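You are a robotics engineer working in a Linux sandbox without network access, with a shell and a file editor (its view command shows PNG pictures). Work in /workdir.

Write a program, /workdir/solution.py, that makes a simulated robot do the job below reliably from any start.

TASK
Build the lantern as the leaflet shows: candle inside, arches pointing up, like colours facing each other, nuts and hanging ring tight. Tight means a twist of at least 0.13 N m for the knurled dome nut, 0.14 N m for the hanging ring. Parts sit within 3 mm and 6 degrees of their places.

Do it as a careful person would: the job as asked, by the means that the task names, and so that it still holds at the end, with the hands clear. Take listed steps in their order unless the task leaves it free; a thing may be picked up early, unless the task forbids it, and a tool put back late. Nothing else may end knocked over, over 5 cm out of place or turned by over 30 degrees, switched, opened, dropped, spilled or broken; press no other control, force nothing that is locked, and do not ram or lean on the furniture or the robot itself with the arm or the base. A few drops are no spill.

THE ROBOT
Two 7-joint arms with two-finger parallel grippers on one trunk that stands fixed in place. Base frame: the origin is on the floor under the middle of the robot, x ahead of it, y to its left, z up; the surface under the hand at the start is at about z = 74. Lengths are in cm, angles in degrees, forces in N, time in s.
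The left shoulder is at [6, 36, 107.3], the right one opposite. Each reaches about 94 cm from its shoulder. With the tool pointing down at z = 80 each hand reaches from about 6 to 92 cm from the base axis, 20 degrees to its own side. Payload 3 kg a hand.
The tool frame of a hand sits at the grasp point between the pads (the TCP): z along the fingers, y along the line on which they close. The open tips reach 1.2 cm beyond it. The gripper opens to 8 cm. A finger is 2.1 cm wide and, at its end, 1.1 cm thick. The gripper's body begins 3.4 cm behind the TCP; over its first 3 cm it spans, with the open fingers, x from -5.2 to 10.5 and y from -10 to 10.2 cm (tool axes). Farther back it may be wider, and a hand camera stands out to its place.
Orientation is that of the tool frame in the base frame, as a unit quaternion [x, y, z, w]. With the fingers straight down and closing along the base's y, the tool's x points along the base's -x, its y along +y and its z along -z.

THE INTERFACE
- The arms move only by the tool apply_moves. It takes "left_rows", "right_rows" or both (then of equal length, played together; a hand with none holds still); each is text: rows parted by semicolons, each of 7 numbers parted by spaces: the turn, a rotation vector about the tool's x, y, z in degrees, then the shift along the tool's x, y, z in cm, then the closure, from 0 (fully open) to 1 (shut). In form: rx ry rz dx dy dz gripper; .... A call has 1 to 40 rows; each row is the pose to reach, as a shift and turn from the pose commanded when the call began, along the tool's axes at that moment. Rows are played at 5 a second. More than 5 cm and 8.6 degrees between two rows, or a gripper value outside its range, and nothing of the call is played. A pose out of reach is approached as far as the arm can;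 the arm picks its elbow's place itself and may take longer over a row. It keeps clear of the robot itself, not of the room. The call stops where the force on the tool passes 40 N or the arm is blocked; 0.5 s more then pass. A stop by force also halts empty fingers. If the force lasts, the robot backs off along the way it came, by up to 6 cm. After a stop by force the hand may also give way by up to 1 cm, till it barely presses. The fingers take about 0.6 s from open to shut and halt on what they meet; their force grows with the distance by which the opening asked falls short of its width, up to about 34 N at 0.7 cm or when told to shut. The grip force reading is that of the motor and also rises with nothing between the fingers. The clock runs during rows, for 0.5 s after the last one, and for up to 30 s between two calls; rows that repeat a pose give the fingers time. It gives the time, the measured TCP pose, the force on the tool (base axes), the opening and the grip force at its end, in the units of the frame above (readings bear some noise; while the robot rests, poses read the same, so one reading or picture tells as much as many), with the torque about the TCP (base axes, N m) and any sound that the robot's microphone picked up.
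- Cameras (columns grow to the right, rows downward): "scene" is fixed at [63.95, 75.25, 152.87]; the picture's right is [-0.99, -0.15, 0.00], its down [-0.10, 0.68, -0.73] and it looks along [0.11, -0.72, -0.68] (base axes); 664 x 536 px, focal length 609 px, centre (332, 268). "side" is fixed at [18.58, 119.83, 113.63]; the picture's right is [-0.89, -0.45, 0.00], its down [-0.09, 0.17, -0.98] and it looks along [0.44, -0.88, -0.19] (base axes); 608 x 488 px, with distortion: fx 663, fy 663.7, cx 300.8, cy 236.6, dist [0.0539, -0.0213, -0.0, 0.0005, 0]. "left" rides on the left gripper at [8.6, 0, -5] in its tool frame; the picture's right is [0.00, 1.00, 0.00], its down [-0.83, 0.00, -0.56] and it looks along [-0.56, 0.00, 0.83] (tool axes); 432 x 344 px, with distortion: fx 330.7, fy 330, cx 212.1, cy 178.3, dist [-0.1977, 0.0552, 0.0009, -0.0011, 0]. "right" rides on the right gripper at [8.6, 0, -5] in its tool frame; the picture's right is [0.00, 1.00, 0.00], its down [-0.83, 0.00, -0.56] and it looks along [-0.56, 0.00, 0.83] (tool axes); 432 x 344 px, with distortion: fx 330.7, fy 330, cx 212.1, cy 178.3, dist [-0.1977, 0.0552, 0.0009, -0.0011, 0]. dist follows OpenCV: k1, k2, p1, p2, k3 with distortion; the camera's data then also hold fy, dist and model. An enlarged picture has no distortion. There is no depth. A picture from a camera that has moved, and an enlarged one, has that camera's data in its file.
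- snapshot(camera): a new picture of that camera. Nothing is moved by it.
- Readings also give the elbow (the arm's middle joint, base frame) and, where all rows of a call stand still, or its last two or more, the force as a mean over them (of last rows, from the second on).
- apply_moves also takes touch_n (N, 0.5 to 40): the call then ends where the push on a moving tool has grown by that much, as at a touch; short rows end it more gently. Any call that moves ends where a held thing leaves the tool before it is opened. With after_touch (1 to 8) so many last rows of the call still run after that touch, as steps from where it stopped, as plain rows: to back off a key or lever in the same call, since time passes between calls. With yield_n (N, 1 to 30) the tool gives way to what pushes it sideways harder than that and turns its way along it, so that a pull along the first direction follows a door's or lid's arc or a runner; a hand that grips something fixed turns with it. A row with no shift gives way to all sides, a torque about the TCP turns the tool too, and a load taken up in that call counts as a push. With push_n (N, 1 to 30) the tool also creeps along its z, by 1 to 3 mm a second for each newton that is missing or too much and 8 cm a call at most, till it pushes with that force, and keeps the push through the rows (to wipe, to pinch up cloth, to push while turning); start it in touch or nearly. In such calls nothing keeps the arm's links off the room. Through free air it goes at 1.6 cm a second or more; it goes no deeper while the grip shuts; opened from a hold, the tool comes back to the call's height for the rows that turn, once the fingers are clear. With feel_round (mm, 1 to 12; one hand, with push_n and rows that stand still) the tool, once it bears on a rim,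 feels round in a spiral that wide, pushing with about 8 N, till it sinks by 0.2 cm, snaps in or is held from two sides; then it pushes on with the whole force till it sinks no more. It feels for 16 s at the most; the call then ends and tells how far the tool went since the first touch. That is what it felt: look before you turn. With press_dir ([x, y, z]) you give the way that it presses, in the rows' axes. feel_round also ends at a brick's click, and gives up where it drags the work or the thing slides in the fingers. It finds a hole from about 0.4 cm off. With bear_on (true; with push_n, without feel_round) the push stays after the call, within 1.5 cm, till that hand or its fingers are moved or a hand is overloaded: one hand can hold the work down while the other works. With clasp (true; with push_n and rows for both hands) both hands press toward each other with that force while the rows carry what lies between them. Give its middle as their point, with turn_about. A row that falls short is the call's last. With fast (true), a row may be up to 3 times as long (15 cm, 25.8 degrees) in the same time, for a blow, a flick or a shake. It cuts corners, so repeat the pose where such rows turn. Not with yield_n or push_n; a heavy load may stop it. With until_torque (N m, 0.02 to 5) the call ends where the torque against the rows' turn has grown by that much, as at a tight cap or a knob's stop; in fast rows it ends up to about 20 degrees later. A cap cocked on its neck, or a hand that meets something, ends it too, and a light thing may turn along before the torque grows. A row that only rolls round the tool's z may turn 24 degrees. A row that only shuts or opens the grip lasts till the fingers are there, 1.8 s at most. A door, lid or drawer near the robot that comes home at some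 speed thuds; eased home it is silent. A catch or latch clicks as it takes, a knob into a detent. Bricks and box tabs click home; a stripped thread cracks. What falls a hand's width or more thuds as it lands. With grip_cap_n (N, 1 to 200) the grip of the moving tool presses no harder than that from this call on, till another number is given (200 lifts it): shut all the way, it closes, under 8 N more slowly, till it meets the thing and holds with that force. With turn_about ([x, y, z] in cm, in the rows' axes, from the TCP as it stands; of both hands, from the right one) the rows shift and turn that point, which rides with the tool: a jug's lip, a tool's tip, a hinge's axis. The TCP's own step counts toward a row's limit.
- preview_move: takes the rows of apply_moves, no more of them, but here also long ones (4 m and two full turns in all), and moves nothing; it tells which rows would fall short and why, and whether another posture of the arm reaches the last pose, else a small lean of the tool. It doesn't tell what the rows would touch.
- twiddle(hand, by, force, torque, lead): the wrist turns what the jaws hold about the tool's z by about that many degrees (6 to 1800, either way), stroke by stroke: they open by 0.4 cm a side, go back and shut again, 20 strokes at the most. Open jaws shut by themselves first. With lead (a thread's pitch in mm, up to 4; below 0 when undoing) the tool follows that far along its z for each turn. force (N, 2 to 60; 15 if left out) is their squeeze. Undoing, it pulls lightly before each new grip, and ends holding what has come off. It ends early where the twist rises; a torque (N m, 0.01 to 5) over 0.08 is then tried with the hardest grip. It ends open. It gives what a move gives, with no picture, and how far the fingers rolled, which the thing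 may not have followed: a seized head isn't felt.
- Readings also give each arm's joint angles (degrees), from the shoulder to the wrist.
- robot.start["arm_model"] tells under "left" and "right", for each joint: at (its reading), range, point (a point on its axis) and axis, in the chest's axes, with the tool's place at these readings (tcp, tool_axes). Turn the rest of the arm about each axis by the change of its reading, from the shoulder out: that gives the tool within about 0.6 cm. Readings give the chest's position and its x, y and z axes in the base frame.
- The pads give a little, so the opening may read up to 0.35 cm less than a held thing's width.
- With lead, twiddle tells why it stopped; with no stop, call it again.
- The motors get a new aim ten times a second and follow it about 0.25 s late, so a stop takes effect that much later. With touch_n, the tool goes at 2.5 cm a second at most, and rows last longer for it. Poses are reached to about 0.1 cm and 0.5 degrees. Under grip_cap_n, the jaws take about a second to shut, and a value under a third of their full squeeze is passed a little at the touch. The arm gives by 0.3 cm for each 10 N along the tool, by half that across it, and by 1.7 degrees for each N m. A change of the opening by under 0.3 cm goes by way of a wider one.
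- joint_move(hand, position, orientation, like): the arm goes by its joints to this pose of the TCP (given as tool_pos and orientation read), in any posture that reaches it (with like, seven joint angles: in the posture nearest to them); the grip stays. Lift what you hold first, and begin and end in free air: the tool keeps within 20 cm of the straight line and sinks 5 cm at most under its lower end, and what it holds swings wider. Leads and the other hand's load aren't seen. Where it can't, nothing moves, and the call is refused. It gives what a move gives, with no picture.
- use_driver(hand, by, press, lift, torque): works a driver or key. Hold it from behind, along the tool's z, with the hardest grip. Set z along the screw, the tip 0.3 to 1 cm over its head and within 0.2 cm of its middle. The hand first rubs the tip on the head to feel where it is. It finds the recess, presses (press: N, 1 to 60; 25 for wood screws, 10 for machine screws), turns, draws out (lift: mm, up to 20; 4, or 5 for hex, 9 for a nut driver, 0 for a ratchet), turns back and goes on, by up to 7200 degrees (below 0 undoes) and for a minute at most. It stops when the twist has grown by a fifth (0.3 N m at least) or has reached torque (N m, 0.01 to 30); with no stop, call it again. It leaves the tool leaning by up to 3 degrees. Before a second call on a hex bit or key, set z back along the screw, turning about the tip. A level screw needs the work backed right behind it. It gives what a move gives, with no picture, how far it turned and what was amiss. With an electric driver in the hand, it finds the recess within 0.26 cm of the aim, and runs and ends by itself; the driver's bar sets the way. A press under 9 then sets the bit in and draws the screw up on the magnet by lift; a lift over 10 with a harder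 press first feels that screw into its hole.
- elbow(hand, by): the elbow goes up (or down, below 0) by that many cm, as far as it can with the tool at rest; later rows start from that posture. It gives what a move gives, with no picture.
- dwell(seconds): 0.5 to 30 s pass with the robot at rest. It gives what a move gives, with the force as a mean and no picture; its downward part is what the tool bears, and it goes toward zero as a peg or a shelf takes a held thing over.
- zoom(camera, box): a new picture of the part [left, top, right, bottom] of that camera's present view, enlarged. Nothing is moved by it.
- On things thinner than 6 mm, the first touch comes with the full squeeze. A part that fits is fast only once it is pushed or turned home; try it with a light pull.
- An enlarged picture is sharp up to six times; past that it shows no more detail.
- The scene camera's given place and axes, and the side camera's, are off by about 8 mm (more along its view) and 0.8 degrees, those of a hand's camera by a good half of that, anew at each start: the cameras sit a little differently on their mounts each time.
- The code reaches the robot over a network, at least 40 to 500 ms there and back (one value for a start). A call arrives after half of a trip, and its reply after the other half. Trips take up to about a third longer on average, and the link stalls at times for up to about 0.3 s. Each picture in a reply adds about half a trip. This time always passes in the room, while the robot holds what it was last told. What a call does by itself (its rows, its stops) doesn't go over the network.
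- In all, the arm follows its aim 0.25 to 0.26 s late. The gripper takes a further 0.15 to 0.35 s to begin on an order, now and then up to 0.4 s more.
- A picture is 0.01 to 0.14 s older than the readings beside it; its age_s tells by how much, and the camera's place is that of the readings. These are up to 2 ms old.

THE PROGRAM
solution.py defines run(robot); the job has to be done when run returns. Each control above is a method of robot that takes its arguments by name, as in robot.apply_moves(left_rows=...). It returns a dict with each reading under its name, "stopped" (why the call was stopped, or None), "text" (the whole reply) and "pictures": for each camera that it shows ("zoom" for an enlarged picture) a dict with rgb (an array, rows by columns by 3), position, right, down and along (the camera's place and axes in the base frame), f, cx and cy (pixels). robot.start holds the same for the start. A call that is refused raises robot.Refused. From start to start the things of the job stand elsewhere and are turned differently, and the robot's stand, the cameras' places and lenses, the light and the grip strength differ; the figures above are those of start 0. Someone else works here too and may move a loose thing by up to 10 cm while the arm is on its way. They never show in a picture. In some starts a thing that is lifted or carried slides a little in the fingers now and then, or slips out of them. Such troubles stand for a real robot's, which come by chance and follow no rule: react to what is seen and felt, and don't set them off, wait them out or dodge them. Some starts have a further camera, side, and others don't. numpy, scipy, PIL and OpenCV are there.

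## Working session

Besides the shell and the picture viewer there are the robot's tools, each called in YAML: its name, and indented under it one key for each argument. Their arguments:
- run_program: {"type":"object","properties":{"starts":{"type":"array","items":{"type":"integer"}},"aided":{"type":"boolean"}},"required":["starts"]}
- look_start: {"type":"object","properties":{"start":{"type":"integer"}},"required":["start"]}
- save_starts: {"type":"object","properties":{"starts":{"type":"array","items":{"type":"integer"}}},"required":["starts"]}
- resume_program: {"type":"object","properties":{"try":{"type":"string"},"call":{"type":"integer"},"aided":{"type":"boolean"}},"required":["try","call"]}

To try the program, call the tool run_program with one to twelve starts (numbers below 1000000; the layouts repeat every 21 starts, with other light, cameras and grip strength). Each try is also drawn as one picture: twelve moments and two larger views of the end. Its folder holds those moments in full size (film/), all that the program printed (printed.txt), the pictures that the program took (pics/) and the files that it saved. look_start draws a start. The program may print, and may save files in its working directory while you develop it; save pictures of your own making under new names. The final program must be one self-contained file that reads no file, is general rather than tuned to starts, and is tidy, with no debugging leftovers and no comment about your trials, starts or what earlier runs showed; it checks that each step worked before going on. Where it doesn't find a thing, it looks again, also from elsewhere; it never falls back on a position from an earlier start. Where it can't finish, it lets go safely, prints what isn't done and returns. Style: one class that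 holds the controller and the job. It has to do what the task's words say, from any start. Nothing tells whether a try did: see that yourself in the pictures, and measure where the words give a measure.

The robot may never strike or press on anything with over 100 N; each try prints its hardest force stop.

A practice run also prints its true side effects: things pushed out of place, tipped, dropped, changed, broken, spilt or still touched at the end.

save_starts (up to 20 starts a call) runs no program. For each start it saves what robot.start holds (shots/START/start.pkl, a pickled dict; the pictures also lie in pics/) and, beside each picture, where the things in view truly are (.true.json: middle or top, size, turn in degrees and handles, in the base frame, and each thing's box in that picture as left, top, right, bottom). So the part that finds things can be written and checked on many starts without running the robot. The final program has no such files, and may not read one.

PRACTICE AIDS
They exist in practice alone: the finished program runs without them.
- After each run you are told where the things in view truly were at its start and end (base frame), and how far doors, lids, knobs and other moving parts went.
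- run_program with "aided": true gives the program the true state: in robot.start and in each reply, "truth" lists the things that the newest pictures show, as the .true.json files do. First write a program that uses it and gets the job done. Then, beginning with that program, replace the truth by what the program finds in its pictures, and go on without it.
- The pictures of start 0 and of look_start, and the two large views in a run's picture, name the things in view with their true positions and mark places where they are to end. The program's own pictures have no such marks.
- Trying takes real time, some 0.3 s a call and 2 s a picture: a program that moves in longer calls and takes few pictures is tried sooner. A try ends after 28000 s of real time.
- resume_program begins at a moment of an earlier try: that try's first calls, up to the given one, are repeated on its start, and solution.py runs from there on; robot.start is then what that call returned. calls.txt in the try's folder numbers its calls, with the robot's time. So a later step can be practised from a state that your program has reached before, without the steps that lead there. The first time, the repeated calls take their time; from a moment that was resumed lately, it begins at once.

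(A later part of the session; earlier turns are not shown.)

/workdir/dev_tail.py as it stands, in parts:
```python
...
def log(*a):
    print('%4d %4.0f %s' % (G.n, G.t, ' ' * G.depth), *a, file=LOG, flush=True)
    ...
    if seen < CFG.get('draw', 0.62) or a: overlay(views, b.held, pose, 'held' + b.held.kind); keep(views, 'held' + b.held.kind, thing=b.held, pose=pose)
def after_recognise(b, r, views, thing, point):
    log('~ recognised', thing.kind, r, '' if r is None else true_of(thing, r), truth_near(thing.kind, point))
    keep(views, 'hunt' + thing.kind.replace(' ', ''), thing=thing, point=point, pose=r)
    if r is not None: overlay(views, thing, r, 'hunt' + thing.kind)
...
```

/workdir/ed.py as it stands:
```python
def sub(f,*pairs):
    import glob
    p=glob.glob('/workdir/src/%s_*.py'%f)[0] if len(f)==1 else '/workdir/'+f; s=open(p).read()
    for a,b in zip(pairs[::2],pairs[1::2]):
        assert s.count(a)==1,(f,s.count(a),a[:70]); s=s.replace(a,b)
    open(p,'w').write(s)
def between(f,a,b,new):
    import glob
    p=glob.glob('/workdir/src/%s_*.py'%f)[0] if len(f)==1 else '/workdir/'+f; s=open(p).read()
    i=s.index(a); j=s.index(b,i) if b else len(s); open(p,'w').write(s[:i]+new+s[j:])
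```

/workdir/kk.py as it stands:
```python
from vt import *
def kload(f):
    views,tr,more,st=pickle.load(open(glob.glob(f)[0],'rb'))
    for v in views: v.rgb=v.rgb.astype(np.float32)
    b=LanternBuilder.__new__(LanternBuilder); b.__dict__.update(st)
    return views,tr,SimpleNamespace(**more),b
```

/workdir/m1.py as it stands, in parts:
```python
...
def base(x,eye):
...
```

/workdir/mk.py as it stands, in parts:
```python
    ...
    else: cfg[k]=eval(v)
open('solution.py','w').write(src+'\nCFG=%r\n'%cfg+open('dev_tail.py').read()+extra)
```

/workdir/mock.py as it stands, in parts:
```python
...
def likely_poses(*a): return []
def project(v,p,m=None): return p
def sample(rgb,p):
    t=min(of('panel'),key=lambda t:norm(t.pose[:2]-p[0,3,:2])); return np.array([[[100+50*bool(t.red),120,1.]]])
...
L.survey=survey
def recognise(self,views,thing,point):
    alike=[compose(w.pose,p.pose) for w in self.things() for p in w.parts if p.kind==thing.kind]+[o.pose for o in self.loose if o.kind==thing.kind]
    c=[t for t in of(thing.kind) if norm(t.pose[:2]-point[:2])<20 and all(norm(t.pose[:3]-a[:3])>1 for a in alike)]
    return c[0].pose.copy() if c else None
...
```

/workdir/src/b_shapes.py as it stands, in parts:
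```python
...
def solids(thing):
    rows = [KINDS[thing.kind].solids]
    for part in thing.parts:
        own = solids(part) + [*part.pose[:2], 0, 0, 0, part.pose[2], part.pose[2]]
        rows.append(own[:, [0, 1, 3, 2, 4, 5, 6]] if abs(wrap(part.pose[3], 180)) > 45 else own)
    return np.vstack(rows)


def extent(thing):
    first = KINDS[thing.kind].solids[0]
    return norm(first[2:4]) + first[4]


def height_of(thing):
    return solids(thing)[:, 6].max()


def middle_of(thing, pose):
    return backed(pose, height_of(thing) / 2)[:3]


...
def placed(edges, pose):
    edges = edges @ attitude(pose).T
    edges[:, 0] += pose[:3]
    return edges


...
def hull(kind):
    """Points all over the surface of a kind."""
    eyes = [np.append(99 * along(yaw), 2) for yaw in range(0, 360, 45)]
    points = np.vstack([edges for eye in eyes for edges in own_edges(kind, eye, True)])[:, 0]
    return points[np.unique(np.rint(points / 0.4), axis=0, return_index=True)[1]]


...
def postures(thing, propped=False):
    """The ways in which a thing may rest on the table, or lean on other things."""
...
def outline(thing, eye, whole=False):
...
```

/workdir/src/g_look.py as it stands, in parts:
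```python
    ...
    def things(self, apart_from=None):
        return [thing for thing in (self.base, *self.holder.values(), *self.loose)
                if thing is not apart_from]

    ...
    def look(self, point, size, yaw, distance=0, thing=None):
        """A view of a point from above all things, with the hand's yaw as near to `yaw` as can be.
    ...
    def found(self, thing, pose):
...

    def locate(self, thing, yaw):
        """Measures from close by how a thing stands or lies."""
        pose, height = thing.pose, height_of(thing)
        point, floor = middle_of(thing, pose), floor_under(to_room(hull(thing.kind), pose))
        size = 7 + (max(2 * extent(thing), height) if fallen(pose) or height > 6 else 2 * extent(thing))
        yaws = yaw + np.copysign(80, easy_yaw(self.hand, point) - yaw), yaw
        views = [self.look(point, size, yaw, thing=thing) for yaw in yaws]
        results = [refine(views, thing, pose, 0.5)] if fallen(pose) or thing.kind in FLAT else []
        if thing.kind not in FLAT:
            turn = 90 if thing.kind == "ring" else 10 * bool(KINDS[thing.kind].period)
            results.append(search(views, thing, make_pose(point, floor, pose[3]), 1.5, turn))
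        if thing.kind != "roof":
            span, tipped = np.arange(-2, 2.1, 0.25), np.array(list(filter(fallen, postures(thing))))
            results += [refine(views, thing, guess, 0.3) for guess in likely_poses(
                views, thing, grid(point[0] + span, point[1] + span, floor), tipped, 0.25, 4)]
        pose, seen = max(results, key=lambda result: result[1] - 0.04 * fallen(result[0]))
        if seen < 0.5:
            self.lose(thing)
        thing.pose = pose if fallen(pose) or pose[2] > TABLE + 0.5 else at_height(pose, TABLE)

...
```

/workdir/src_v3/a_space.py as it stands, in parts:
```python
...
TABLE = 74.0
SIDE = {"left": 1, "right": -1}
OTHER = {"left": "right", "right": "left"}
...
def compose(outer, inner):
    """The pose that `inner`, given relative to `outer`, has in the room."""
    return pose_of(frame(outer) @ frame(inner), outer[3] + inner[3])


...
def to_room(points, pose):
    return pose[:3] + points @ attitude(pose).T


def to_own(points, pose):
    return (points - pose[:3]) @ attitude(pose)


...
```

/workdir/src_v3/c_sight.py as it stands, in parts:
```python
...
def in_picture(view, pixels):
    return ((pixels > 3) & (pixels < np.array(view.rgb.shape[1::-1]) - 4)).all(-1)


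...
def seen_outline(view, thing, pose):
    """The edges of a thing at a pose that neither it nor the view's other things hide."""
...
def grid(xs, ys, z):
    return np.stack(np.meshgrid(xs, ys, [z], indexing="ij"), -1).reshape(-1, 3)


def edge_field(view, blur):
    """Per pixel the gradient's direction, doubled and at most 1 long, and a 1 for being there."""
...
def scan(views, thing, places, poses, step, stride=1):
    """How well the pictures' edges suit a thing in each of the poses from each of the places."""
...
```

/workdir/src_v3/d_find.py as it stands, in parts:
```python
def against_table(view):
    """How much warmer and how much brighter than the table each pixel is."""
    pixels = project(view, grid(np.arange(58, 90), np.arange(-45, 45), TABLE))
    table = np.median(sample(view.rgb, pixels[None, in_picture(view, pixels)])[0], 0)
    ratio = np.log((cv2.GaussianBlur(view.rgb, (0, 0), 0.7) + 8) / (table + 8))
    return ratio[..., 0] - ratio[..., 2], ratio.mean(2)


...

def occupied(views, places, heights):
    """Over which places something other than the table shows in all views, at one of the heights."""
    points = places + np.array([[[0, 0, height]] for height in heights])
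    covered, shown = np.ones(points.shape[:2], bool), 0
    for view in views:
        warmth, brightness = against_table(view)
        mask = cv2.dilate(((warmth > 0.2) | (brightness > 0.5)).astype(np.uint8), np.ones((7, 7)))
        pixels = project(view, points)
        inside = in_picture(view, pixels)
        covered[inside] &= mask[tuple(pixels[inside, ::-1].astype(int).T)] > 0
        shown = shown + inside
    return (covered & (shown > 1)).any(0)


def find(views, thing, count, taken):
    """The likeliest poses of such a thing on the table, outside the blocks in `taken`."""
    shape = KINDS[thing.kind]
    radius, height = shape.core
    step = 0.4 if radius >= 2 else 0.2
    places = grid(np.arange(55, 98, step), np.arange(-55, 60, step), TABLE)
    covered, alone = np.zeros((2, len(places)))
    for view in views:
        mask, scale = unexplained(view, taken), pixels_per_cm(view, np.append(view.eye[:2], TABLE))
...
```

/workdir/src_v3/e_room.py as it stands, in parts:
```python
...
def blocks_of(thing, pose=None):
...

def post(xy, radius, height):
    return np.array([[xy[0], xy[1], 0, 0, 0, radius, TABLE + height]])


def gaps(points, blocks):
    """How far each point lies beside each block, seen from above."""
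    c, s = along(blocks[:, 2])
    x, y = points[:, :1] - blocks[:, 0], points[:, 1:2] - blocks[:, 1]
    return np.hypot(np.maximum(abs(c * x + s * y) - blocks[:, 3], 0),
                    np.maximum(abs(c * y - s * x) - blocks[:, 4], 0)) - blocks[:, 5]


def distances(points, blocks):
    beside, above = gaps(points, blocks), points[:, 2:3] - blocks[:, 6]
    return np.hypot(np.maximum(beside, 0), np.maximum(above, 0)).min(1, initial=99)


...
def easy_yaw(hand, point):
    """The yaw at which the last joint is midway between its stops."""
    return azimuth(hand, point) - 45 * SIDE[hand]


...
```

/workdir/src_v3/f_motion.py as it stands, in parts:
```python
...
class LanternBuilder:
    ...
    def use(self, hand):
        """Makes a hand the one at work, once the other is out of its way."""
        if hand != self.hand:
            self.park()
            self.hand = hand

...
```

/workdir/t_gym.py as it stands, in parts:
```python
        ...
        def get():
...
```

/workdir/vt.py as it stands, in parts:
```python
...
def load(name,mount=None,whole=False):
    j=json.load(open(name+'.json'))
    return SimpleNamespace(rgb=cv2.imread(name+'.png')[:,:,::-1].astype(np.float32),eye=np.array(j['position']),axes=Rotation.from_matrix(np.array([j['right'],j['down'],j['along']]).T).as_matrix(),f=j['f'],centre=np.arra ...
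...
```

```bash
cd /workdir; cat > t_rec.py <<'EOF'
from kk import *
import multiprocessing as mp
NAMES = dict(base='lantern base', roof='roof', cup='cup', candle='candle', ring='ring', nut='nut', pillar='grooved', panel='glazed')
_refine=refine; SEEN=[]
def refine(*a):
    r=_refine(*a); SEEN.append(r); return r
def one(f):
    views,tr,m,b=kload(f); t=m.thing
    for th in [t]+b.things()+b.base.parts:
        for k,v in dict(home=None,seat=None,fast=True).items():
            if not hasattr(th,k): setattr(th,k,v)
    SEEN.clear(); t0=time.time()
    r=b.recognise(views,t,m.point)
    pose=r[0] if isinstance(r,tuple) else r
    c=[x for x in tr if NAMES[t.kind] in x['name'] and (t.kind!='candle' or 'cup' not in x['name'])]
    out='%-38s %4.0fs '%(f[5:-4],time.time()-t0)
    if pose is None: return out+'None'
    mid=middle_of(t,pose); seen=[s for p,s in SEEN if p is pose]
    x=min(c,key=lambda x:norm(x['centre']-mid)) if c else None
    others=sorted([s for p,s in SEEN if norm(middle_of(t,p)-mid)>2],reverse=True)[:2]
    return out+'%s seen %s others %s '%(np.round(np.r_[mid,norm(pose[4:])],1),np.round(seen,2),np.round(others,2))+('' if not x else 'd=%.1f tilt=%s'%(norm(x['centre']-mid),x.get('tilt')))
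if __name__=='__main__':
    fs=[f for f in sorted(glob.glob('runs/*/k*hunt*.pkl')) if 'base' not in f and all(a in f for a in sys.argv[1:])]
    with mp.Pool(2) as p:
        for s in p.imap(one,fs): print(s,flush=True)
EOF
export OMP_NUM_THREADS=1; timeout 570 python3 t_rec.py 2>&1 | tail -50
```

```text
024_start10/k0203_huntnut                 3s [ 70.1 -19.2  75.    0. ] seen [] others [] d=0.1 tilt=0
024_start20/k0462_huntpanel               4s [57.3 11.1 74.2 89.8] seen [] others [] d=0.1 tilt=90
024_start3/k0673_huntpanel                4s [74.9 12.7 74.1 89.8] seen [] others [] d=0.1 tilt=90
multiprocessing.pool.RemoteTraceback: 
"""
Traceback (most recent call last):
  File "/workdir/t_rec.py", line 8, in one
    views,tr,m,b=kload(f); t=m.thing
                 ~~~~~^^^
  File "/workdir/kk.py", line 3, in kload
    views,tr,more,st=pickle.load(open(glob.glob(f)[0],'rb'))
                     ~~~~~~~~~~~^^^^^^^^^^^^^^^^^^^^^^^^^^^^
EOFError: Ran out of input
"""

The above exception was the direct cause of the following exception:

Traceback (most recent call last):
  File "/workdir/t_rec.py", line 25, in <module>
    for s in p.imap(one,fs): print(s,flush=True)
             ~~~~~~^^^^^^^^
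EOFError: Ran out of input
```

```bash
cd /workdir; find runs -name "k*.pkl" -size 0 -delete; cp -r src src_v4; cat ed.py; cat > e1.py <<'EOF'
from ed import *
between('d','def occupied(','def find(','''def occupied(views, places, heights):
    """Over which places something other than the table shows in all views, at one of the heights."""
    points = places + np.array([[[0, 0, height]] for height in heights])
    covered, shown = np.ones(points.shape[:2], bool), 0
    for view in views:
        warmth, brightness = against_table(view)
        mask = (warmth > 0.2) | (brightness > 0.5) | (brightness < -0.35)
        mask = cv2.dilate(mask.astype(np.uint8), np.ones((7, 7)))
        pixels = project(view, points)
        inside = in_picture(view, pixels)
        covered[inside] &= mask[tuple(pixels[inside, ::-1].astype(int).T)] > 0
        shown = shown + inside
    return (covered & (shown > 1)).any(0)


''')
sub('e','''def post(xy''','''def cuts_into(points, thing):
    """Whether any of the points lies well inside a thing."""
    rows, own = solids(thing), to_own(points, thing.pose)[:, None]
    rows = rows[:1] if thing.kind == "panel rack" and not thing.parts else rows
    beside = abs(own[..., :2] - rows[:, :2]) - rows[:, 2:4]
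    beside = norm(np.maximum(beside, 0), axis=2) + np.minimum(beside.max(2), 0) - rows[:, 4]
    return (np.max([beside, own[..., 2] - rows[:, 6], rows[:, 5] - own[..., 2]], 0) < -0.4).any()


def post(xy''')
EOF
grep -n "def sub" -A12 ed.py | head -5
```

```text
def sub(f,*pairs):
    import glob
    p=glob.glob('/workdir/src/%s_*.py'%f)[0] if len(f)==1 else '/workdir/'+f; s=open(p).read()
    for a,b in zip(pairs[::2],pairs[1::2]):
        assert s.count(a)==1,(f,s.count(a),a[:70]); s=s.replace(a,b)
    open(p,'w').write(s)
def between(f,a,b,new):
    import glob
    p=glob.glob('/workdir/src/%s_*.py'%f)[0] if len(f)==1 else '/workdir/'+f; s=open(p).read()
    i=s.index(a); j=s.index(b,i) if b else len(s); open(p,'w').write(s[:i]+new+s[j:])
1:def sub(f,*pairs):
2-    import glob
3-    p=glob.glob('/workdir/src/%s_*.py'%f)[0] if len(f)==1 else '/workdir/'+f; s=open(p).read()
4-    for a,b in zip(pairs[::2],pairs[1::2]):
5-        assert s.count(a)==1,(f,s.count(a),a[:70]); s=s.replace(a,b)
```

```bash
cd /workdir; cat > e1.py <<'EOF'
from ed import *
sub('d','''        mask = cv2.dilate(((warmth > 0.2) | (brightness > 0.5)).astype(np.uint8), np.ones((7, 7)))
''','''        mask = (warmth > 0.2) | (brightness > 0.5) | (brightness < -0.35)
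        mask = cv2.dilate(mask.astype(np.uint8), np.ones((7, 7)))
''')
between('g','    def recognise(','    def locate(','''    def possible(self, thing, pose):
        """Whether a thing at a pose would be neither sunk into another nor one with its like."""
        others = self.things(thing)
        plates = np.vstack([blocks_of(other)[:1] for other in others]) - [0, 0, 0, 0.4, 0.4, 0, 0.6]
        alike = [middle_of(part, compose(whole.pose, part.pose)) for whole in others
                 for part in whole.parts if part.kind == thing.kind]
        alike += [middle_of(other, other.pose) for other in others if other.kind == thing.kind]
        return (distances(to_room(hull(thing.kind), pose), plates).min() > 0
                and all(norm((middle_of(thing, pose) - other) * [1, 1, 0.4]) > 1.2 for other in alike))

    def recognise(self, views, thing, point):
        """How a lost thing stands, lies or leans near a point, and the share of it that is seen."""
        blocks, small = self.blocks(thing), max(extent(thing), height_of(thing) / 2) < 3
        homes = [thing.home, None if thing.seat is None else compose(self.base.pose, thing.seat)]
        results = [refine(views, thing, home, 0.3) for home in homes if home is not None]
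        for propped in (False, True)[:1 + (thing.kind in ("pillar", "panel", "candle", "ring"))]:
            step, radius = (1.0, 11) if propped and not small else (0.25 if small else 0.5, 20)
            span = np.arange(-radius, radius + step, step)
            places = grid(point[0] + span, point[1] + span, TABLE)
            places = places[(places[:, 0] > 53) & occupied(views, places, (0.3, 1, 2.5, 4, 5.5))]
            places = places[gaps(places, self.leaflet).min(1, initial=0) > -1]
            if propped:
                places = np.vstack([places, places + [0, 0, 1.3]])
            else:
                places = places[gaps(places, blocks).min(1) > 0.5]
            if len(places):
                results += [refine(views, thing, pose, 2 * step) for pose in likely_poses(
                    views, thing, places, postures(thing, propped), step, 40 if propped else 8)]
            pose, seen = max((result for result in results if self.possible(thing, result[0])),
                             key=lambda result: result[1], default=(None, 0))
            if seen > 0.7:
                break
        return pose, seen

    def hunt(self, thing):
        """Looks for a lost thing: round the place where it last was, then farther off."""
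        results = []
        for shift in ((0, 0), (0, 22), (0, -22), (16, 0), (-12, 0)):
            point = np.append(np.clip(middle_of(thing, thing.pose)[:2] + shift, (61, -45), (84, 45)), TABLE + 2)
            if not self.held and point[1] * SIDE[self.hand] < -5:
                self.use(OTHER[self.hand])
            views = [self.look(point, 999, easy_yaw(self.hand, point) + turn, 36) for turn in (110, 0, -110)]
            for view in views:
                view.whole, view.others = True, self.things(thing)
            results.append(self.recognise(views, thing, point))
            if results[-1][1] > 0.65:
                break
        pose, seen = max(results, key=lambda result: result[1])
        if seen < 0.5:
            raise RuntimeError("the %s is not to be found" % thing.kind)
        self.found(thing, pose)

''')
sub('dev_tail.py','''def after_recognise(b, r, views, thing, point):
    log('~ recognised', thing.kind, r,''','''def after_recognise(b, r, views, thing, point):
    r, seen = r
    log('~ recognised', thing.kind, r, 'seen %.2f' % seen,''')
EOF
python3 e1.py; cat > t_rec.py <<'EOF'
import vt
from kk import *
import multiprocessing as mp
NAMES = dict(base='lantern base', roof='roof', cup='cup', candle='candle', ring='ring', nut='nut', pillar='grooved', panel='glazed')
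_refine=refine; SEEN=[]
def refine(*a):
    r=_refine(*a); SEEN.append(r); return r
vt.refine=refine
def one(f):
    views,tr,m,b=kload(f); t=m.thing
    for th in [t]+b.things()+b.base.parts:
        for k,v in dict(home=None,seat=None,fast=True).items():
            if not hasattr(th,k): setattr(th,k,v)
    SEEN.clear(); t0=time.time()
    pose,seen=b.recognise(views,t,m.point)
    c=[x for x in tr if NAMES[t.kind] in x['name'] and (t.kind!='candle' or 'cup' not in x['name'])]
    out='%-38s %4.0fs '%(f[5:-4],time.time()-t0)
    if pose is None: return out+'None'
    mid=middle_of(t,pose)
    x=min(c,key=lambda x:norm(x['centre']-mid)) if c else None
    others=sorted([s for p,s in SEEN if norm(middle_of(t,p)-mid)>2 and b.possible(t,p)],reverse=True)[:2]
    return out+'%s seen %s others %s '%(np.round(np.r_[mid,norm(pose[4:])],1),np.round(seen,2),np.round(others,2))+('' if not x else 'd=%.1f tilt=%s'%(norm(x['centre']-mid),x.get('tilt')))
if __name__=='__main__':
    fs=[f for f in sorted(glob.glob('runs/*/k*hunt*.pkl')) if 'base' not in f and all(a in f for a in sys.argv[1:])]
    with mp.Pool(2) as p:
        for s in p.imap(one,fs): print(s,flush=True)
EOF
export OMP_NUM_THREADS=1; timeout 570 python3 t_rec.py 2>&1 | tail -50
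```

```text
024_start10/k0203_huntnut                 3s [ 70.1 -19.2  75.    0. ] seen 0.71 others [0.25 0.12] d=0.1 tilt=0
024_start20/k0462_huntpanel               4s [57.3 11.1 74.2 89.8] seen 0.89 others [0.51 0.4 ] d=0.1 tilt=90
024_start3/k0673_huntpanel                4s [74.9 12.7 74.1 89.8] seen 0.92 others [0.48 0.46] d=0.1 tilt=90
multiprocessing.pool.RemoteTraceback: 
"""
Traceback (most recent call last):
  File "/workdir/t_rec.py", line 10, in one
    views,tr,m,b=kload(f); t=m.thing
                 ~~~~~^^^
  File "/workdir/kk.py", line 3, in kload
    views,tr,more,st=pickle.load(open(glob.glob(f)[0],'rb'))
                     ~~~~~~~~~~~^^^^^^^^^^^^^^^^^^^^^^^^^^^^
EOFError: Ran out of input
"""

The above exception was the direct cause of the following exception:

Traceback (most recent call last):
  File "/workdir/t_rec.py", line 26, in <module>
    for s in p.imap(one,fs): print(s,flush=True)
             ~~~~~~^^^^^^^^
EOFError: Ran out of input
```

```bash
cd /workdir; ls -la runs/025*/k*; ls -la runs | head -5; sed -i "s/if 'base' not in f and/if 'base' not in f and os.path.getsize(f) and/; s/^import vt/import vt,os/" t_rec.py; export OMP_NUM_THREADS=1; timeout 570 python3 t_rec.py 2>&1 | tail -50
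```

```text
-rw-r--r-- 1 agent agent 1337179 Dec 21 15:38 runs/025_start0/k0049_huntnut.pkl
-rw-r--r-- 1 agent agent 1337255 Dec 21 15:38 runs/025_start10/k0047_huntpanel.pkl
-rw-r--r-- 1 agent agent 1337181 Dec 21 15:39 runs/025_start20/k0051_huntpillar.pkl
-rw-r--r-- 1 agent agent 1337172 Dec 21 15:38 runs/025_start7/k0051_huntcandle.pkl
total 308
drwxr-xr-x 77 agent agent 4096 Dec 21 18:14 .
drwxr-xr-x 12 agent agent 4096 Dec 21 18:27 ..
drwxr-xr-x  2 agent agent 4096 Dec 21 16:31 003_start0
drwxr-xr-x  2 agent agent 4096 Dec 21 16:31 004_start0
024_start10/k0203_huntnut                 3s [ 70.1 -19.2  75.    0. ] seen 0.71 others [0.25 0.12] d=0.1 tilt=0
024_start20/k0462_huntpanel               4s [57.3 11.1 74.2 89.8] seen 0.89 others [0.51 0.4 ] d=0.1 tilt=90
024_start3/k0673_huntpanel                4s [74.9 12.7 74.1 89.8] seen 0.92 others [0.48 0.46] d=0.1 tilt=90
multiprocessing.pool.RemoteTraceback: 
"""
Traceback (most recent call last):
  File "/workdir/t_rec.py", line 10, in one
    views,tr,m,b=kload(f); t=m.thing
                 ~~~~~^^^
  File "/workdir/kk.py", line 3, in kload
    views,tr,more,st=pickle.load(open(glob.glob(f)[0],'rb'))
                     ~~~~~~~~~~~^^^^^^^^^^^^^^^^^^^^^^^^^^^^
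EOFError: Ran out of input
"""

The above exception was the direct cause of the following exception:

Traceback (most recent call last):
  File "/workdir/t_rec.py", line 26, in <module>
    for s in p.imap(one,fs): print(s,flush=True)
             ~~~~~~^^^^^^^^
EOFError: Ran out of input
```

```bash
cd /workdir; sed -i "s/and os.path.getsize(f) and/and '025_' not in f and/" t_rec.py; export OMP_NUM_THREADS=1; timeout 570 python3 t_rec.py 2>&1 | tail -50
```

```text
024_start10/k0203_huntnut                 4s [ 70.1 -19.2  75.    0. ] seen 0.71 others [0.25 0.12] d=0.1 tilt=0
024_start20/k0462_huntpanel               4s [57.3 11.1 74.2 89.8] seen 0.89 others [0.51 0.4 ] d=0.1 tilt=90
024_start3/k0673_huntpanel                4s [74.9 12.7 74.1 89.8] seen 0.92 others [0.48 0.46] d=0.1 tilt=90
026_start14/k0466_huntnut                 3s [75.1 -4.2 75.   0. ] seen 0.67 others [0.49 0.44] d=0.0 tilt=0
026_start14/k0867_huntnut                 3s [74.9 -4.  75.   0. ] seen 0.74 others [0.45 0.42] d=0.2 tilt=0
026_start14/k1345_huntnut                 3s [75.  -4.  74.9  0. ] seen 0.72 others [0.48 0.44] d=0.2 tilt=0
026_start14/k1632_huntpanel               4s [63.1  1.2 80.8  0. ] seen 0.76 others [0.23 0.2 ] d=0.1 tilt=0
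026_start5/k0417_huntpanel               29s [68.3 -5.  80.7  2.1] seen 0.78 others [0.48 0.47] d=0.2 tilt=0
026_start5/k0481_huntpanel               30s [65.9 26.6 80.   2.8] seen 0.78 others [0.55 0.52] d=0.1 tilt=4
026_start5/k0527_huntpanel                4s [63.1 -7.8 80.8  0. ] seen 0.78 others [0.26 0.19] d=0.2 tilt=0
026_start9/k0435_huntpanel                5s [78.  21.5 80.   0. ] seen 0.94 others [0.22 0.22] d=0.1 tilt=0
028_start12/k0047_huntpanel              32s [75.  21.6 79.9 14. ] seen 0.58 others [0.41 0.41] d=1.3 tilt=0
028_start13/k0051_huntroof                3s [ 60.3 -20.8  76.6   0. ] seen 1.0 others [0.45 0.28] d=0.1 tilt=0
028_start13/k0125_huntring               38s [80.  28.7 76.1 44.6] seen 0.61 others [0.59 0.53] 
028_start15/k0050_huntpillar              5s [69.4 -7.7 79.2  0. ] seen 0.82 others [0.19] d=0.1 tilt=0
028_start15/k0066_huntpillar              4s [68.9 -8.  79.2  0. ] seen 0.82 others [0.55 0.53] d=0.0 tilt=0
028_start15/k0079_huntpillar             25s [68.6 -3.2 74.8 91. ] seen 0.54 others [0.46 0.43] d=6.5 tilt=0
028_start16/k0050_huntnut                 4s [ 61.8 -19.1  75.    0. ] seen 0.81 others [0.48 0.12] d=0.0 tilt=0
028_start16/k0097_huntring                4s [64.8 22.2 76.3  0. ] seen 0.86 others [0.32 0.25] 
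028_start16/k0150_huntnut                 4s [64.3  1.4 74.8  0. ] seen 0.67 others [0.37 0.17] d=0.2 tilt=90
028_start16/k0202_huntring               44s [72.4 33.5 77.7 29.1] seen 0.77 others [0.63 0.62] 
028_start16/k0230_huntnut                 3s [ 69.4 -17.4  74.5  90.8] seen 0.72 others [0.35 0.  ] d=0.8 tilt=0
028_start17/k0047_huntcup                 4s [63.7 12.2 75.1  0. ] seen 0.85 others [0.15 0.09] d=0.1 tilt=0
028_start17/k0075_huntcup                 4s [64.7 14.3 75.   0. ] seen 0.85 others [0.47 0.26] d=0.2 tilt=0
028_start18/k0051_huntpillar             26s [ 72.2 -20.9  79.3   0. ] seen 0.84 others [0.51 0.47] d=0.1 tilt=0
028_start19/k0050_huntpanel               5s [74.4 12.6 75.1 84.3] seen 0.85 others [0.35] d=0.1 tilt=85
028_start19/k0098_huntpanel               4s [65.5 14.6 75.4 89.7] seen 0.81 others [0.26 0.1 ] d=0.0 tilt=90
028_start19/k0113_huntpanel               3s [67.5 22.9 74.2 90. ] seen 0.9 others [0.44 0.43] d=0.1 tilt=90
028_start19/k0151_huntpanel               5s [62.8 11.6 76.1 77.2] seen 0.88 others [0.15] d=0.1 tilt=77
028_start19/k0184_huntpanel               4s [71.1 21.8 74.2 90.2] seen 0.83 others [0.21] d=0.1 tilt=90
028_start3/k0048_huntnut                  4s [ 65.8 -10.1  75.    0. ] seen 0.8 others [0.47 0.21] d=0.0 tilt=0
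028_start3/k0099_huntcup                  4s [68.  18.4 75.   0. ] seen 0.88 others [0.5  0.49] d=0.1 tilt=0
028_start3/k0148_huntnut                  3s [ 66.3 -14.   75.    0. ] seen 0.79 others [0.54 0.34] d=0.1 tilt=0
```

```bash
cd /workdir; python3 -c "
import cv2,numpy as np
a=cv2.imread('runs/028_start13/o0129_locring.jpg'); b=cv2.imread('runs/028_start16/o0202_huntring.jpg')
w=max(a.shape[1],b.shape[1]); p=lambda i:np.pad(i,((0,0),(0,w-i.shape[1]),(0,0)))
cv2.imwrite('v/x.jpg',np.vstack([p(a),p(b)]))"; grep -n "gym ring" -A28 runs/028_start13/log.txt | cut -c1-230 | head -60; grep -n "gym ring" -A22 runs/028_start16/log.txt | cut -c1-230 | tail -32
```

```text
38:  69  149  ======== gym ring 64 24 0
39-  69  149  set_aside r
40-  71  157    hover tool [ 60.98 -26.05  77.88  70.05   0.03   0.05] foot miss [-0.04 -0.04  1.09] [ 0.13 -0.08]
41-  72  161   . r [ 60.97 -26.1   77.9 ] F [0.7, 0.4, -1.5] T 0.01 w 2.35 {'touch_n': 2.5} stopped in row 13 (right hand): the force on the tool changed by as much as was asked; the commanded pose now lies on the row's line, as f
42-  74  163    let go roof [ 60.99 -26.06  74.02 159.72   0.04  -0.15]
43-  79  174      ~ ring [ 82.23  14.66  74.1  115.44] moved [ 0.03 -0.14 -4.56] seen 0.79 
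44-  79  174      located ring [ 82.23  14.66  74.   115.44   0.     0.  ] 
45-  79  174    relocate l ring [70.6   0.2  74.   11.05  0.    0.  ]
46-  83  184       ~ ring [ 82.21  14.7   74.05 115.4 ] moved [-0.03  0.03 -0.03] seen 0.88 
47-  83  184       located ring [ 82.21  14.7   74.   115.4    0.     0.  ] 
48-  83  184      grip l ring view
49-  97  204       gripped True [ 82.17  14.63  77.47 -64.55   2.89  -6.16] w 0.52 25.5 offset [ -0.43   0.    -3.47 180.    -7.    -0.  ]
50-  98  206     set_aside l [[71.   24.   74.   29.04  0.    0.  ] [71.   24.   74.   29.04  0.    0.  ] [69.   24.   74.   33.85  0.    0.  ] [ 69.    24.    74.   183.85   0.     0.  ]]
51- 100  216       hover tool [71.04 24.02 77.47 29.04  5.95  3.3 ] foot miss [ 0.01 -0.13  1.4 ] [-0.2  0.1]
52- 101  219      . l [71.05 23.91 77.46] F [1.7, 0.0, 0.0] T -0.04 w 0.52 {'touch_n': 2.5} stopped in row 15 (left hand): the force on the tool changed by as much as was asked; the commanded pose now lies on the row's line, as fa
53- 103  222       let go ring [ 70.99  23.89  73.99 208.78  -0.31   0.07]
54- 107  229      ~ ring [ 71.01  23.97  74.09 208.74] moved [ 0.02  0.08 -0.04] seen 0.85 
55- 107  229      located ring [ 71.01  23.97  74.   208.74   0.     0.  ] 
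56- 107  229     grip l ring view
57- 116  244      gripped True [71.   23.99 77.5  28.96  0.08  0.14] w 0.51 26.2 offset [  0.    0.   -3.5 180.   -0.   -0. ]
58- 119  250  . l [59.61 23.99 92.17] F [0.2, 0.6, 0.3] T -0.01 w 4.79 {} heard: thud
59- 119  250   hunt l ring
60- 120  252      joints left [92.1, 15.2, -72.0, 121.5, 17.8, 54.9, 64.0] [57.07, 14.47, 100.84]
61- 122  256      joints left [83.8, -7.4, -80.1, 130.0, -9.4, 51.6, -47.0] [57.39, 33.59, 100.68]
62- 125  260    ~ recognised ring [ 65.22  20.88  75.11 174.75   7.36 100.76]  None
63- 125  260    relocate l ring [70.6   0.2  74.   11.05  0.    0.  ]
64- 128  297         joints left [76.6, 26.6, -60.4, 130.4, 40.0, 35.9, -43.8] [58.65, 21.97, 89.71]
65- 129  297       ~ ring [ 65.31  17.86  74.07 112.04] moved [  0.25  -0.76 -62.71] seen 0.29 
66- 129  297       located ring [ 65.26  20.91  75.18 174.05   6.66 100.49] 
35- 115  258      gripped True [  64.82   22.2    77.51 -108.14   -0.19   -0.13] w 0.53 35.0 offset [  0.    0.   -3.5 360.   -0.   -0. ]
36- 117  260  ~ held ring [ -0.01   0.    -3.62 360.    -0.17  -0.02] moved [-0.01  0.   -0.11  0.02 -0.02] seen 0.67 
37- 117  260  ======== gym nut 66 -4 0
38- 117  260  set_aside l
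39- 119  270    hover tool [ 65.    22.    77.62 -95.36   0.    -0.17] foot miss [ 0.17 -0.05  1.26] [-0.17  0.02]
40- 120  274   . l [65.08 22.02 77.52] F [-0.3, -0.1, 0.7] T 0.01 w 0.53 {'touch_n': 2.5} stopped in row 14 (left hand): the force on the tool changed by as much as was asked; the commanded pose now lies on the row's line, as far 
41- 122  278    let go ring [ 65.07  22.02  73.9  264.41  -0.17   0.02]
42- 127  289      ~ nut [63.49 -8.81 74.04  0.  ] moved [-0.11 -0.01  0.  ] seen 0.82 true d=[0.01 0.01] z=74.0 dyaw=-121 tilt=0
--
54: 170  372  ======== gym ring 66 18 0
55- 170  372  set_aside r
56- 172  383    hover tool [ 66.97 -16.04  75.51  48.44   0.09   0.1 ] foot miss [-0.14 -0.07  1.11] [-0.38  0.27]
57- 173  387   . r [ 66.86 -16.14  75.44] F [-0.4, 0.1, -0.1] T -0.02 w 1.65 {'touch_n': 2.5} stopped in row 16 (right hand): the force on the tool changed by as much as was asked; the commanded pose now lies on the row's line, as
58- 175  391    let go nut [ 66.88 -16.1   73.93 -26.42  -0.38   0.27]
59- 180  401      ~ ring [ 65.11  22.01  74.06 264.3 ] moved [ 0.04 -0.01 -0.11] seen 0.95 
60- 180  401      located ring [ 65.11  22.01  74.   264.3    0.     0.  ] 
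61- 180  401     grip l ring view
62- 194  426      gripped True [ 65.07  22.    77.5  -95.27   0.16  -0.01] w 0.53 35.2 offset [ -0.    0.   -3.5 360.   -0.   -0. ]
63- 195  428      . l [65.13 22.25 92.4 ] F [0.2, -0.3, 0.3] T 0.03 w 0.0 {} stopped in row 5 (left hand): the held thing left the tool; the commanded pose is now the measured one
64- 195  428      !! rise the ring slipped out of the fingers
65- 195  428  Trouble the ring slipped out of the fingers
66- 196  430   hunt l ring
67- 202  444    ~ recognised ring [ 71.3   33.42  75.71 403.23 -29.    -2.01]  None
68- 202  444    relocate l ring [75.    0.2  74.   62.61  0.    0.  ]
69- 202  444     !! relocate the ring cannot be brought within easy reach
70- 202  444  Trouble the ring cannot be brought within easy reach
71- 202  444    relocate l ring [75.    0.2  74.   62.61  0.    0.  ]
72- 202  444     !! relocate the ring cannot be brought within easy reach
73- 202  444  Trouble the ring cannot be brought within easy reach
74- 202  444    relocate l ring [75.    0.2  74.   62.61  0.    0.  ]
75- 202  444     !! relocate the ring cannot be brought within easy reach
76- 202  444  Trouble the ring cannot be brought within easy reach
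```

View /workdir/v/x.jpg

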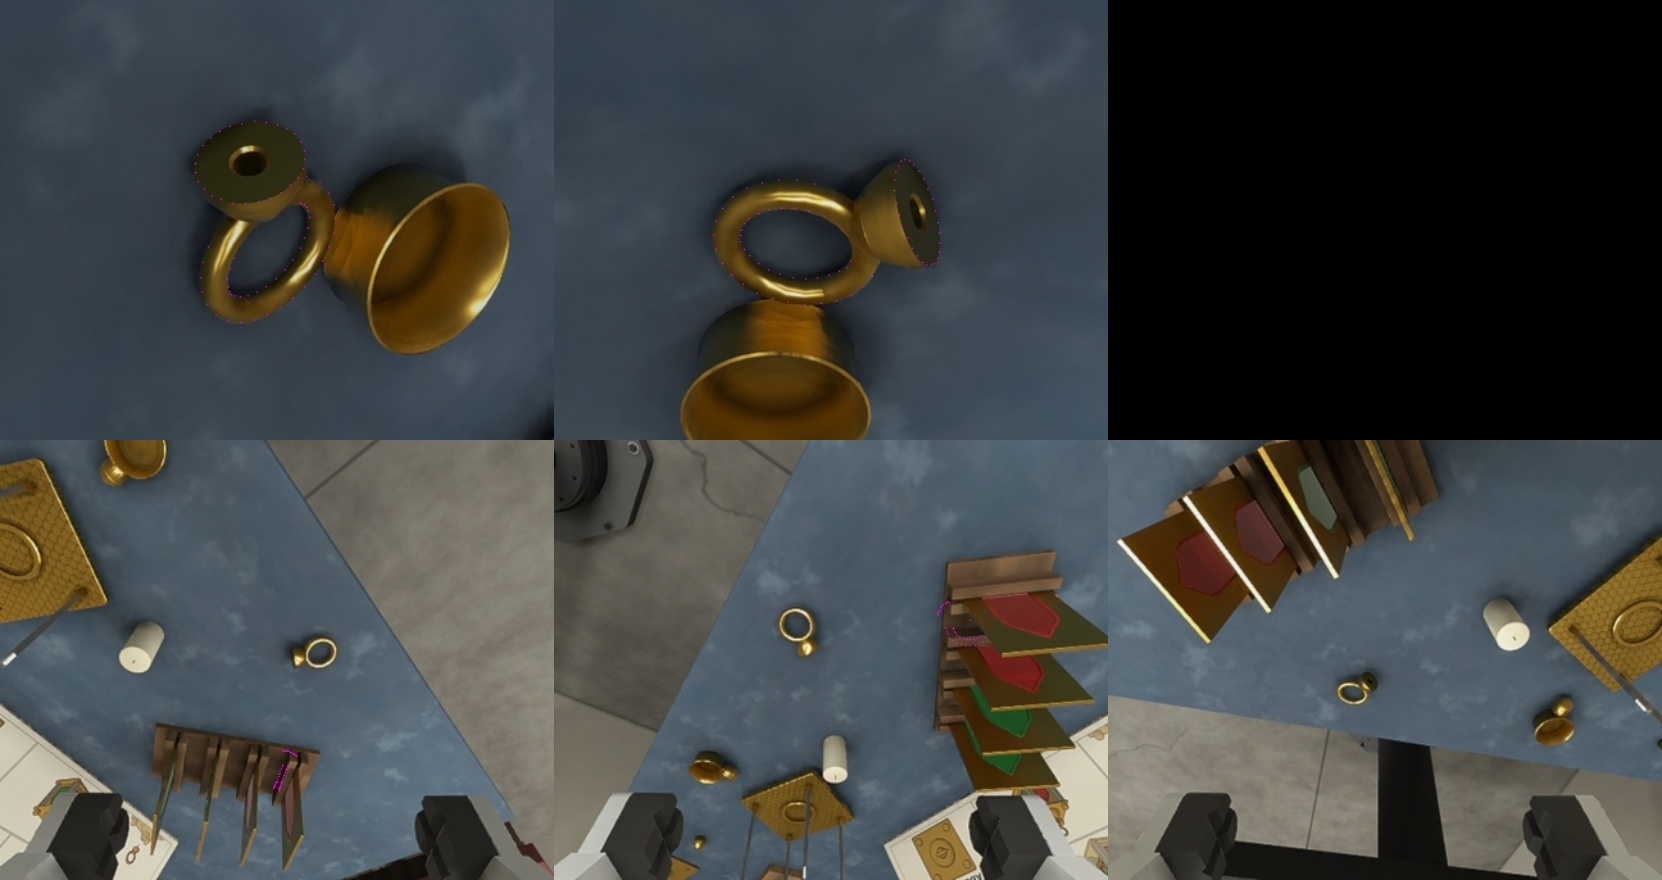

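```bash
cd /workdir; python3 - <<'EOF'
from ed import *
sub('g','''        plates = np.vstack([blocks_of(other)[:1] for other in others]) - [0, 0, 0, 0.4, 0.4, 0, 0.6]
''','''        plates = np.vstack([blocks_of(other)[:1] for other in others if other not in self.loose])
        plates -= [0, 0, 0, 0.4, 0.4, 0, 0.6]
''')
EOF
cat > t_rec2.py <<'EOF'
import vt,os
from kk import *
import multiprocessing as mp
_refine=refine; SEEN=[]
def refine(*a):
    r=_refine(*a); SEEN.append(r); return r
vt.refine=refine
def one(f):
    views,tr,m,b=kload(f); t=m.thing
    for th in [t]+b.things()+b.base.parts:
        for k,v in dict(home=None,seat=None,fast=True).items():
            if not hasattr(th,k): setattr(th,k,v)
    SEEN.clear()
    # force both stages
    src=open('src/g_look.py').read(); i=src.index('    def recognise'); j=src.index('    def hunt')
    ns={}; exec('class X:\n'+src[i:j].replace('if seen > 0.7:','if 0:'),vt.__dict__,ns)
    ns['X'].recognise(b,views,t,m.point)
    return f,[(p,s,b.possible(t,p)) for p,s in SEEN]
if __name__=='__main__':
    fs=[f for f in sorted(glob.glob('runs/*/k*hunt*.pkl')) if 'base' not in f and '025_' not in f and all(a in f for a in sys.argv[1:])]
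    with mp.Pool(2) as p: R=dict(p.map(one,fs,1))
    pickle.dump(R,open('rec.pkl','wb'))
EOF
export OMP_NUM_THREADS=1; time timeout 570 python3 t_rec2.py 2>&1 | tail -50
```

```text
real	6m23.387s
user	12m2.178s
sys	0m3.443s
```

```bash
cd /workdir; cat > t_rec3.py <<'EOF'
from kk import *
NAMES = dict(base='lantern base', roof='roof', cup='cup', candle='candle', ring='ring', nut='nut', pillar='grooved', panel='glazed')
R=pickle.load(open('rec.pkl','rb'))
RING={'028_start13':(65.0,18.7),'k0097':(64.8,22.2),'k0202':None}
def stats(views,t,pose):
    tot=cnt=ch=0; per=[]
    for v in views:
        e=seen_outline(v,t,pose)
        if not len(e): continue
        e=placed(e,pose); px=project(v,e[:,0]); ins=in_picture(v,px)
        if ins.sum()<3: continue
        way=(project(v,e[:,0]+.01*e[:,1])-px)@[1,1j]; ac=-way/(way.conj()+1e-12)
        val=sample(edge_field(v,.7),px[None])[0]
        s=(val[:,0]*ac.real+val[:,1]*ac.imag)[ins]
        tot+=s.sum(); cnt+=ins.sum(); per.append(s.mean())
    full=sum(len(outline(t,to_own(v.eye,pose),True)) for v in views)
    return tot/max(cnt,1),cnt/full
for f,res in R.items():
    views,tr,m,b=kload(f); t=m.thing
    c=[x for x in tr if NAMES[t.kind] in x['name'] and (t.kind!='candle' or 'cup' not in x['name'])]
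    res=sorted([r for r in res if r[2]],key=lambda r:-r[1]); out=[]; mids=[]
    for p,s,_ in res:
        mid=middle_of(t,p)
        if any(norm(mid-x)<1.5 for x in mids): continue
        mids.append(mid); sc,vis=stats(views,t,p)
        d=min([norm(x['centre']-mid) for x in c],default=-1)
        out.append((s,sc,vis,d,mid,norm(p[4:])))
    best=out[:2]+[o for o in sorted(out,key=lambda o:-o[1])[:2] if not any(o is q for q in out[:2])]
    print(f[5:-4].replace('_start','s').replace('hunt',''),' | '.join('%.2f %.2f v%.1f %s'%(s,sc,vis,'TRUE' if 0<=d<.9 else '' if d>=0 else '(%.0f,%.0f,%.0f)'%(*mid[:2],l)) for s,sc,vis,d,mid,l in best))
EOF
python3 t_rec3.py
```

```text
024s10/k0203_nut 0.71 0.67 v1.0 TRUE | 0.25 0.22 v0.2  | 0.12 0.23 v0.1 
024s20/k0462_panel 0.89 0.82 v0.9 TRUE | 0.67 0.45 v0.6 
024s3/k0673_panel 0.92 0.77 v0.8 TRUE | 0.70 0.47 v0.5 
026s14/k0466_nut 0.67 0.63 v1.0 TRUE | 0.49 0.35 v0.5 
026s14/k0867_nut 0.74 0.63 v1.0 TRUE | 0.45 0.29 v0.6 
026s14/k1345_nut 0.72 0.62 v1.0 TRUE | 0.48 0.32 v0.5 
026s14/k1632_panel 0.85 0.59 v0.5 TRUE | 0.50 0.43 v0.5 
026s5/k0417_panel 0.78 0.59 v0.4 TRUE | 0.48 0.32 v0.6 
026s5/k0481_panel 0.78 0.67 v0.8 TRUE | 0.55 0.40 v0.8 
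026s5/k0527_panel 0.78 0.59 v0.4 TRUE | 0.50 0.34 v0.5 
026s9/k0435_panel 0.94 0.69 v0.8 TRUE | 0.49 0.38 v0.6 
028s12/k0047_panel 0.58 0.40 v0.8  | 0.41 0.17 v0.8  | 0.39 0.28 v1.0 
028s13/k0051_roof 1.00 0.89 v1.0 TRUE | 0.45 0.27 v1.0 
028s13/k0125_ring 0.73 0.70 v1.0 (65,19,101) | 0.61 0.40 v1.0 (68,16,95)
028s15/k0050_pillar 0.82 0.43 v1.0 TRUE | 0.38 0.07 v1.0  | 0.35 0.17 v1.0 
028s15/k0066_pillar 0.82 0.48 v1.0 TRUE | 0.55 0.28 v1.0 
028s15/k0079_pillar 0.54 0.31 v1.0  | 0.47 0.17 v1.0 
028s16/k0050_nut 0.81 0.70 v1.0 TRUE | 0.48 0.09 v0.9 
028s16/k0097_ring 0.87 0.68 v1.0 (65,22,2) | 0.54 0.37 v0.6 (72,34,46) | 0.31 0.42 v0.2 (84,27,93)
028s16/k0150_nut 0.67 0.44 v1.0 TRUE | 0.37 0.15 v1.0 
028s16/k0202_ring 0.77 0.46 v0.5 (72,33,29) | 0.63 0.43 v0.7 (79,3,57) | 0.62 0.74 v1.0 (61,24,101)
028s16/k0230_nut 0.72 0.40 v1.0 TRUE | 0.35 0.06 v0.9 
028s17/k0047_cup 0.85 0.72 v1.0 TRUE | 0.45 0.30 v0.8 
028s17/k0075_cup 0.85 0.73 v1.0 TRUE | 0.47 0.30 v0.8  | 0.17 0.57 v0.1 
028s18/k0051_pillar 0.84 0.56 v1.0 TRUE | 0.51 0.14 v1.0  | 0.41 0.31 v0.8 
028s19/k0050_panel 0.85 0.76 v1.0 TRUE | 0.48 0.21 v1.0  | 0.41 0.36 v1.0 
028s19/k0098_panel 0.82 0.71 v1.0 TRUE | 0.43 0.32 v1.0 
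028s19/k0113_panel 0.90 0.77 v1.0 TRUE | 0.49 0.41 v1.0 
028s19/k0151_panel 0.88 0.80 v1.0 TRUE | 0.76 0.31 v0.9  | 0.43 0.34 v1.0 
028s19/k0184_panel 0.83 0.80 v1.0 TRUE | 0.52 0.28 v0.7  | 0.39 0.36 v1.0 
028s3/k0048_nut 0.80 0.65 v1.0 TRUE | 0.47 0.16 v1.0 
028s3/k0099_cup 0.88 0.76 v1.0 TRUE | 0.50 0.31 v0.6 
028s3/k0148_nut 0.79 0.67 v1.0 TRUE | 0.54 0.19 v1.0 
```

```bash
cd /workdir; python3 - <<'EOF'
s=open('t_rec3.py').read()
s=s.replace("sc,vis=stats(views,t,p)","vis=stats(views,t,p)[1]; sc=(s+scan(views,t,p[None,:3],p[None]*[0,0,0,1,1,1],0.06)[0,0])/2")
s=s.replace("best=out[:2]+[o for o in sorted(out,key=lambda o:-o[1])[:2] if not any(o is q for q in out[:2])]","best=sorted(out,key=lambda o:-o[1])[:2]")
open('t_rec4.py','w').write(s)
EOF
python3 t_rec4.py
```

```text
024s10/k0203_nut 0.71 0.68 v1.0 TRUE | 0.25 0.22 v0.2 
024s20/k0462_panel 0.89 0.84 v0.9 TRUE | 0.67 0.47 v0.6 
024s3/k0673_panel 0.92 0.77 v0.8 TRUE | 0.70 0.50 v0.5 
026s14/k0466_nut 0.67 0.64 v1.0 TRUE | 0.49 0.41 v0.5 
026s14/k0867_nut 0.74 0.67 v1.0 TRUE | 0.45 0.39 v0.6 
026s14/k1345_nut 0.72 0.66 v1.0 TRUE | 0.48 0.39 v0.5 
026s14/k1632_panel 0.85 0.64 v0.5 TRUE | 0.50 0.38 v0.5 
026s5/k0417_panel 0.78 0.59 v0.4 TRUE | 0.48 0.36 v0.6 
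026s5/k0481_panel 0.78 0.67 v0.8 TRUE | 0.55 0.46 v0.8 
026s5/k0527_panel 0.78 0.53 v0.4 TRUE | 0.50 0.40 v0.5 
026s9/k0435_panel 0.94 0.74 v0.8 TRUE | 0.49 0.38 v0.6 
028s12/k0047_panel 0.58 0.49 v0.8  | 0.39 0.33 v1.0 
028s13/k0051_roof 1.00 0.94 v1.0 TRUE | 0.45 0.36 v1.0 
028s13/k0125_ring 0.73 0.71 v1.0 (65,19,101) | 0.61 0.50 v1.0 (68,16,95)
028s15/k0050_pillar 0.82 0.63 v1.0 TRUE | 0.35 0.25 v1.0 
028s15/k0066_pillar 0.82 0.66 v1.0 TRUE | 0.55 0.41 v1.0 
028s15/k0079_pillar 0.54 0.42 v1.0  | 0.47 0.32 v1.0 
028s16/k0050_nut 0.81 0.75 v1.0 TRUE | 0.48 0.30 v0.9 
028s16/k0097_ring 0.87 0.78 v1.0 (65,22,2) | 0.54 0.45 v0.6 (72,34,46)
028s16/k0150_nut 0.67 0.55 v1.0 TRUE | 0.37 0.25 v1.0 
028s16/k0202_ring 0.62 0.68 v1.0 (61,24,101) | 0.77 0.56 v0.5 (72,33,29)
028s16/k0230_nut 0.72 0.56 v1.0 TRUE | 0.35 0.20 v0.9 
028s17/k0047_cup 0.85 0.78 v1.0 TRUE | 0.45 0.37 v0.8 
028s17/k0075_cup 0.85 0.78 v1.0 TRUE | 0.47 0.38 v0.8 
028s18/k0051_pillar 0.84 0.71 v1.0 TRUE | 0.41 0.36 v0.8 
028s19/k0050_panel 0.85 0.80 v1.0 TRUE | 0.41 0.38 v1.0 
028s19/k0098_panel 0.82 0.76 v1.0 TRUE | 0.43 0.37 v1.0 
028s19/k0113_panel 0.90 0.83 v1.0 TRUE | 0.49 0.44 v1.0 
028s19/k0151_panel 0.88 0.83 v1.0 TRUE | 0.76 0.52 v0.9 
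028s19/k0184_panel 0.83 0.81 v1.0 TRUE | 0.52 0.37 v0.7 
028s3/k0048_nut 0.80 0.72 v1.0 TRUE | 0.47 0.31 v1.0 
028s3/k0099_cup 0.88 0.81 v1.0 TRUE | 0.49 0.38 v0.9 
028s3/k0148_nut 0.79 0.72 v1.0 TRUE | 0.54 0.37 v1.0 
```

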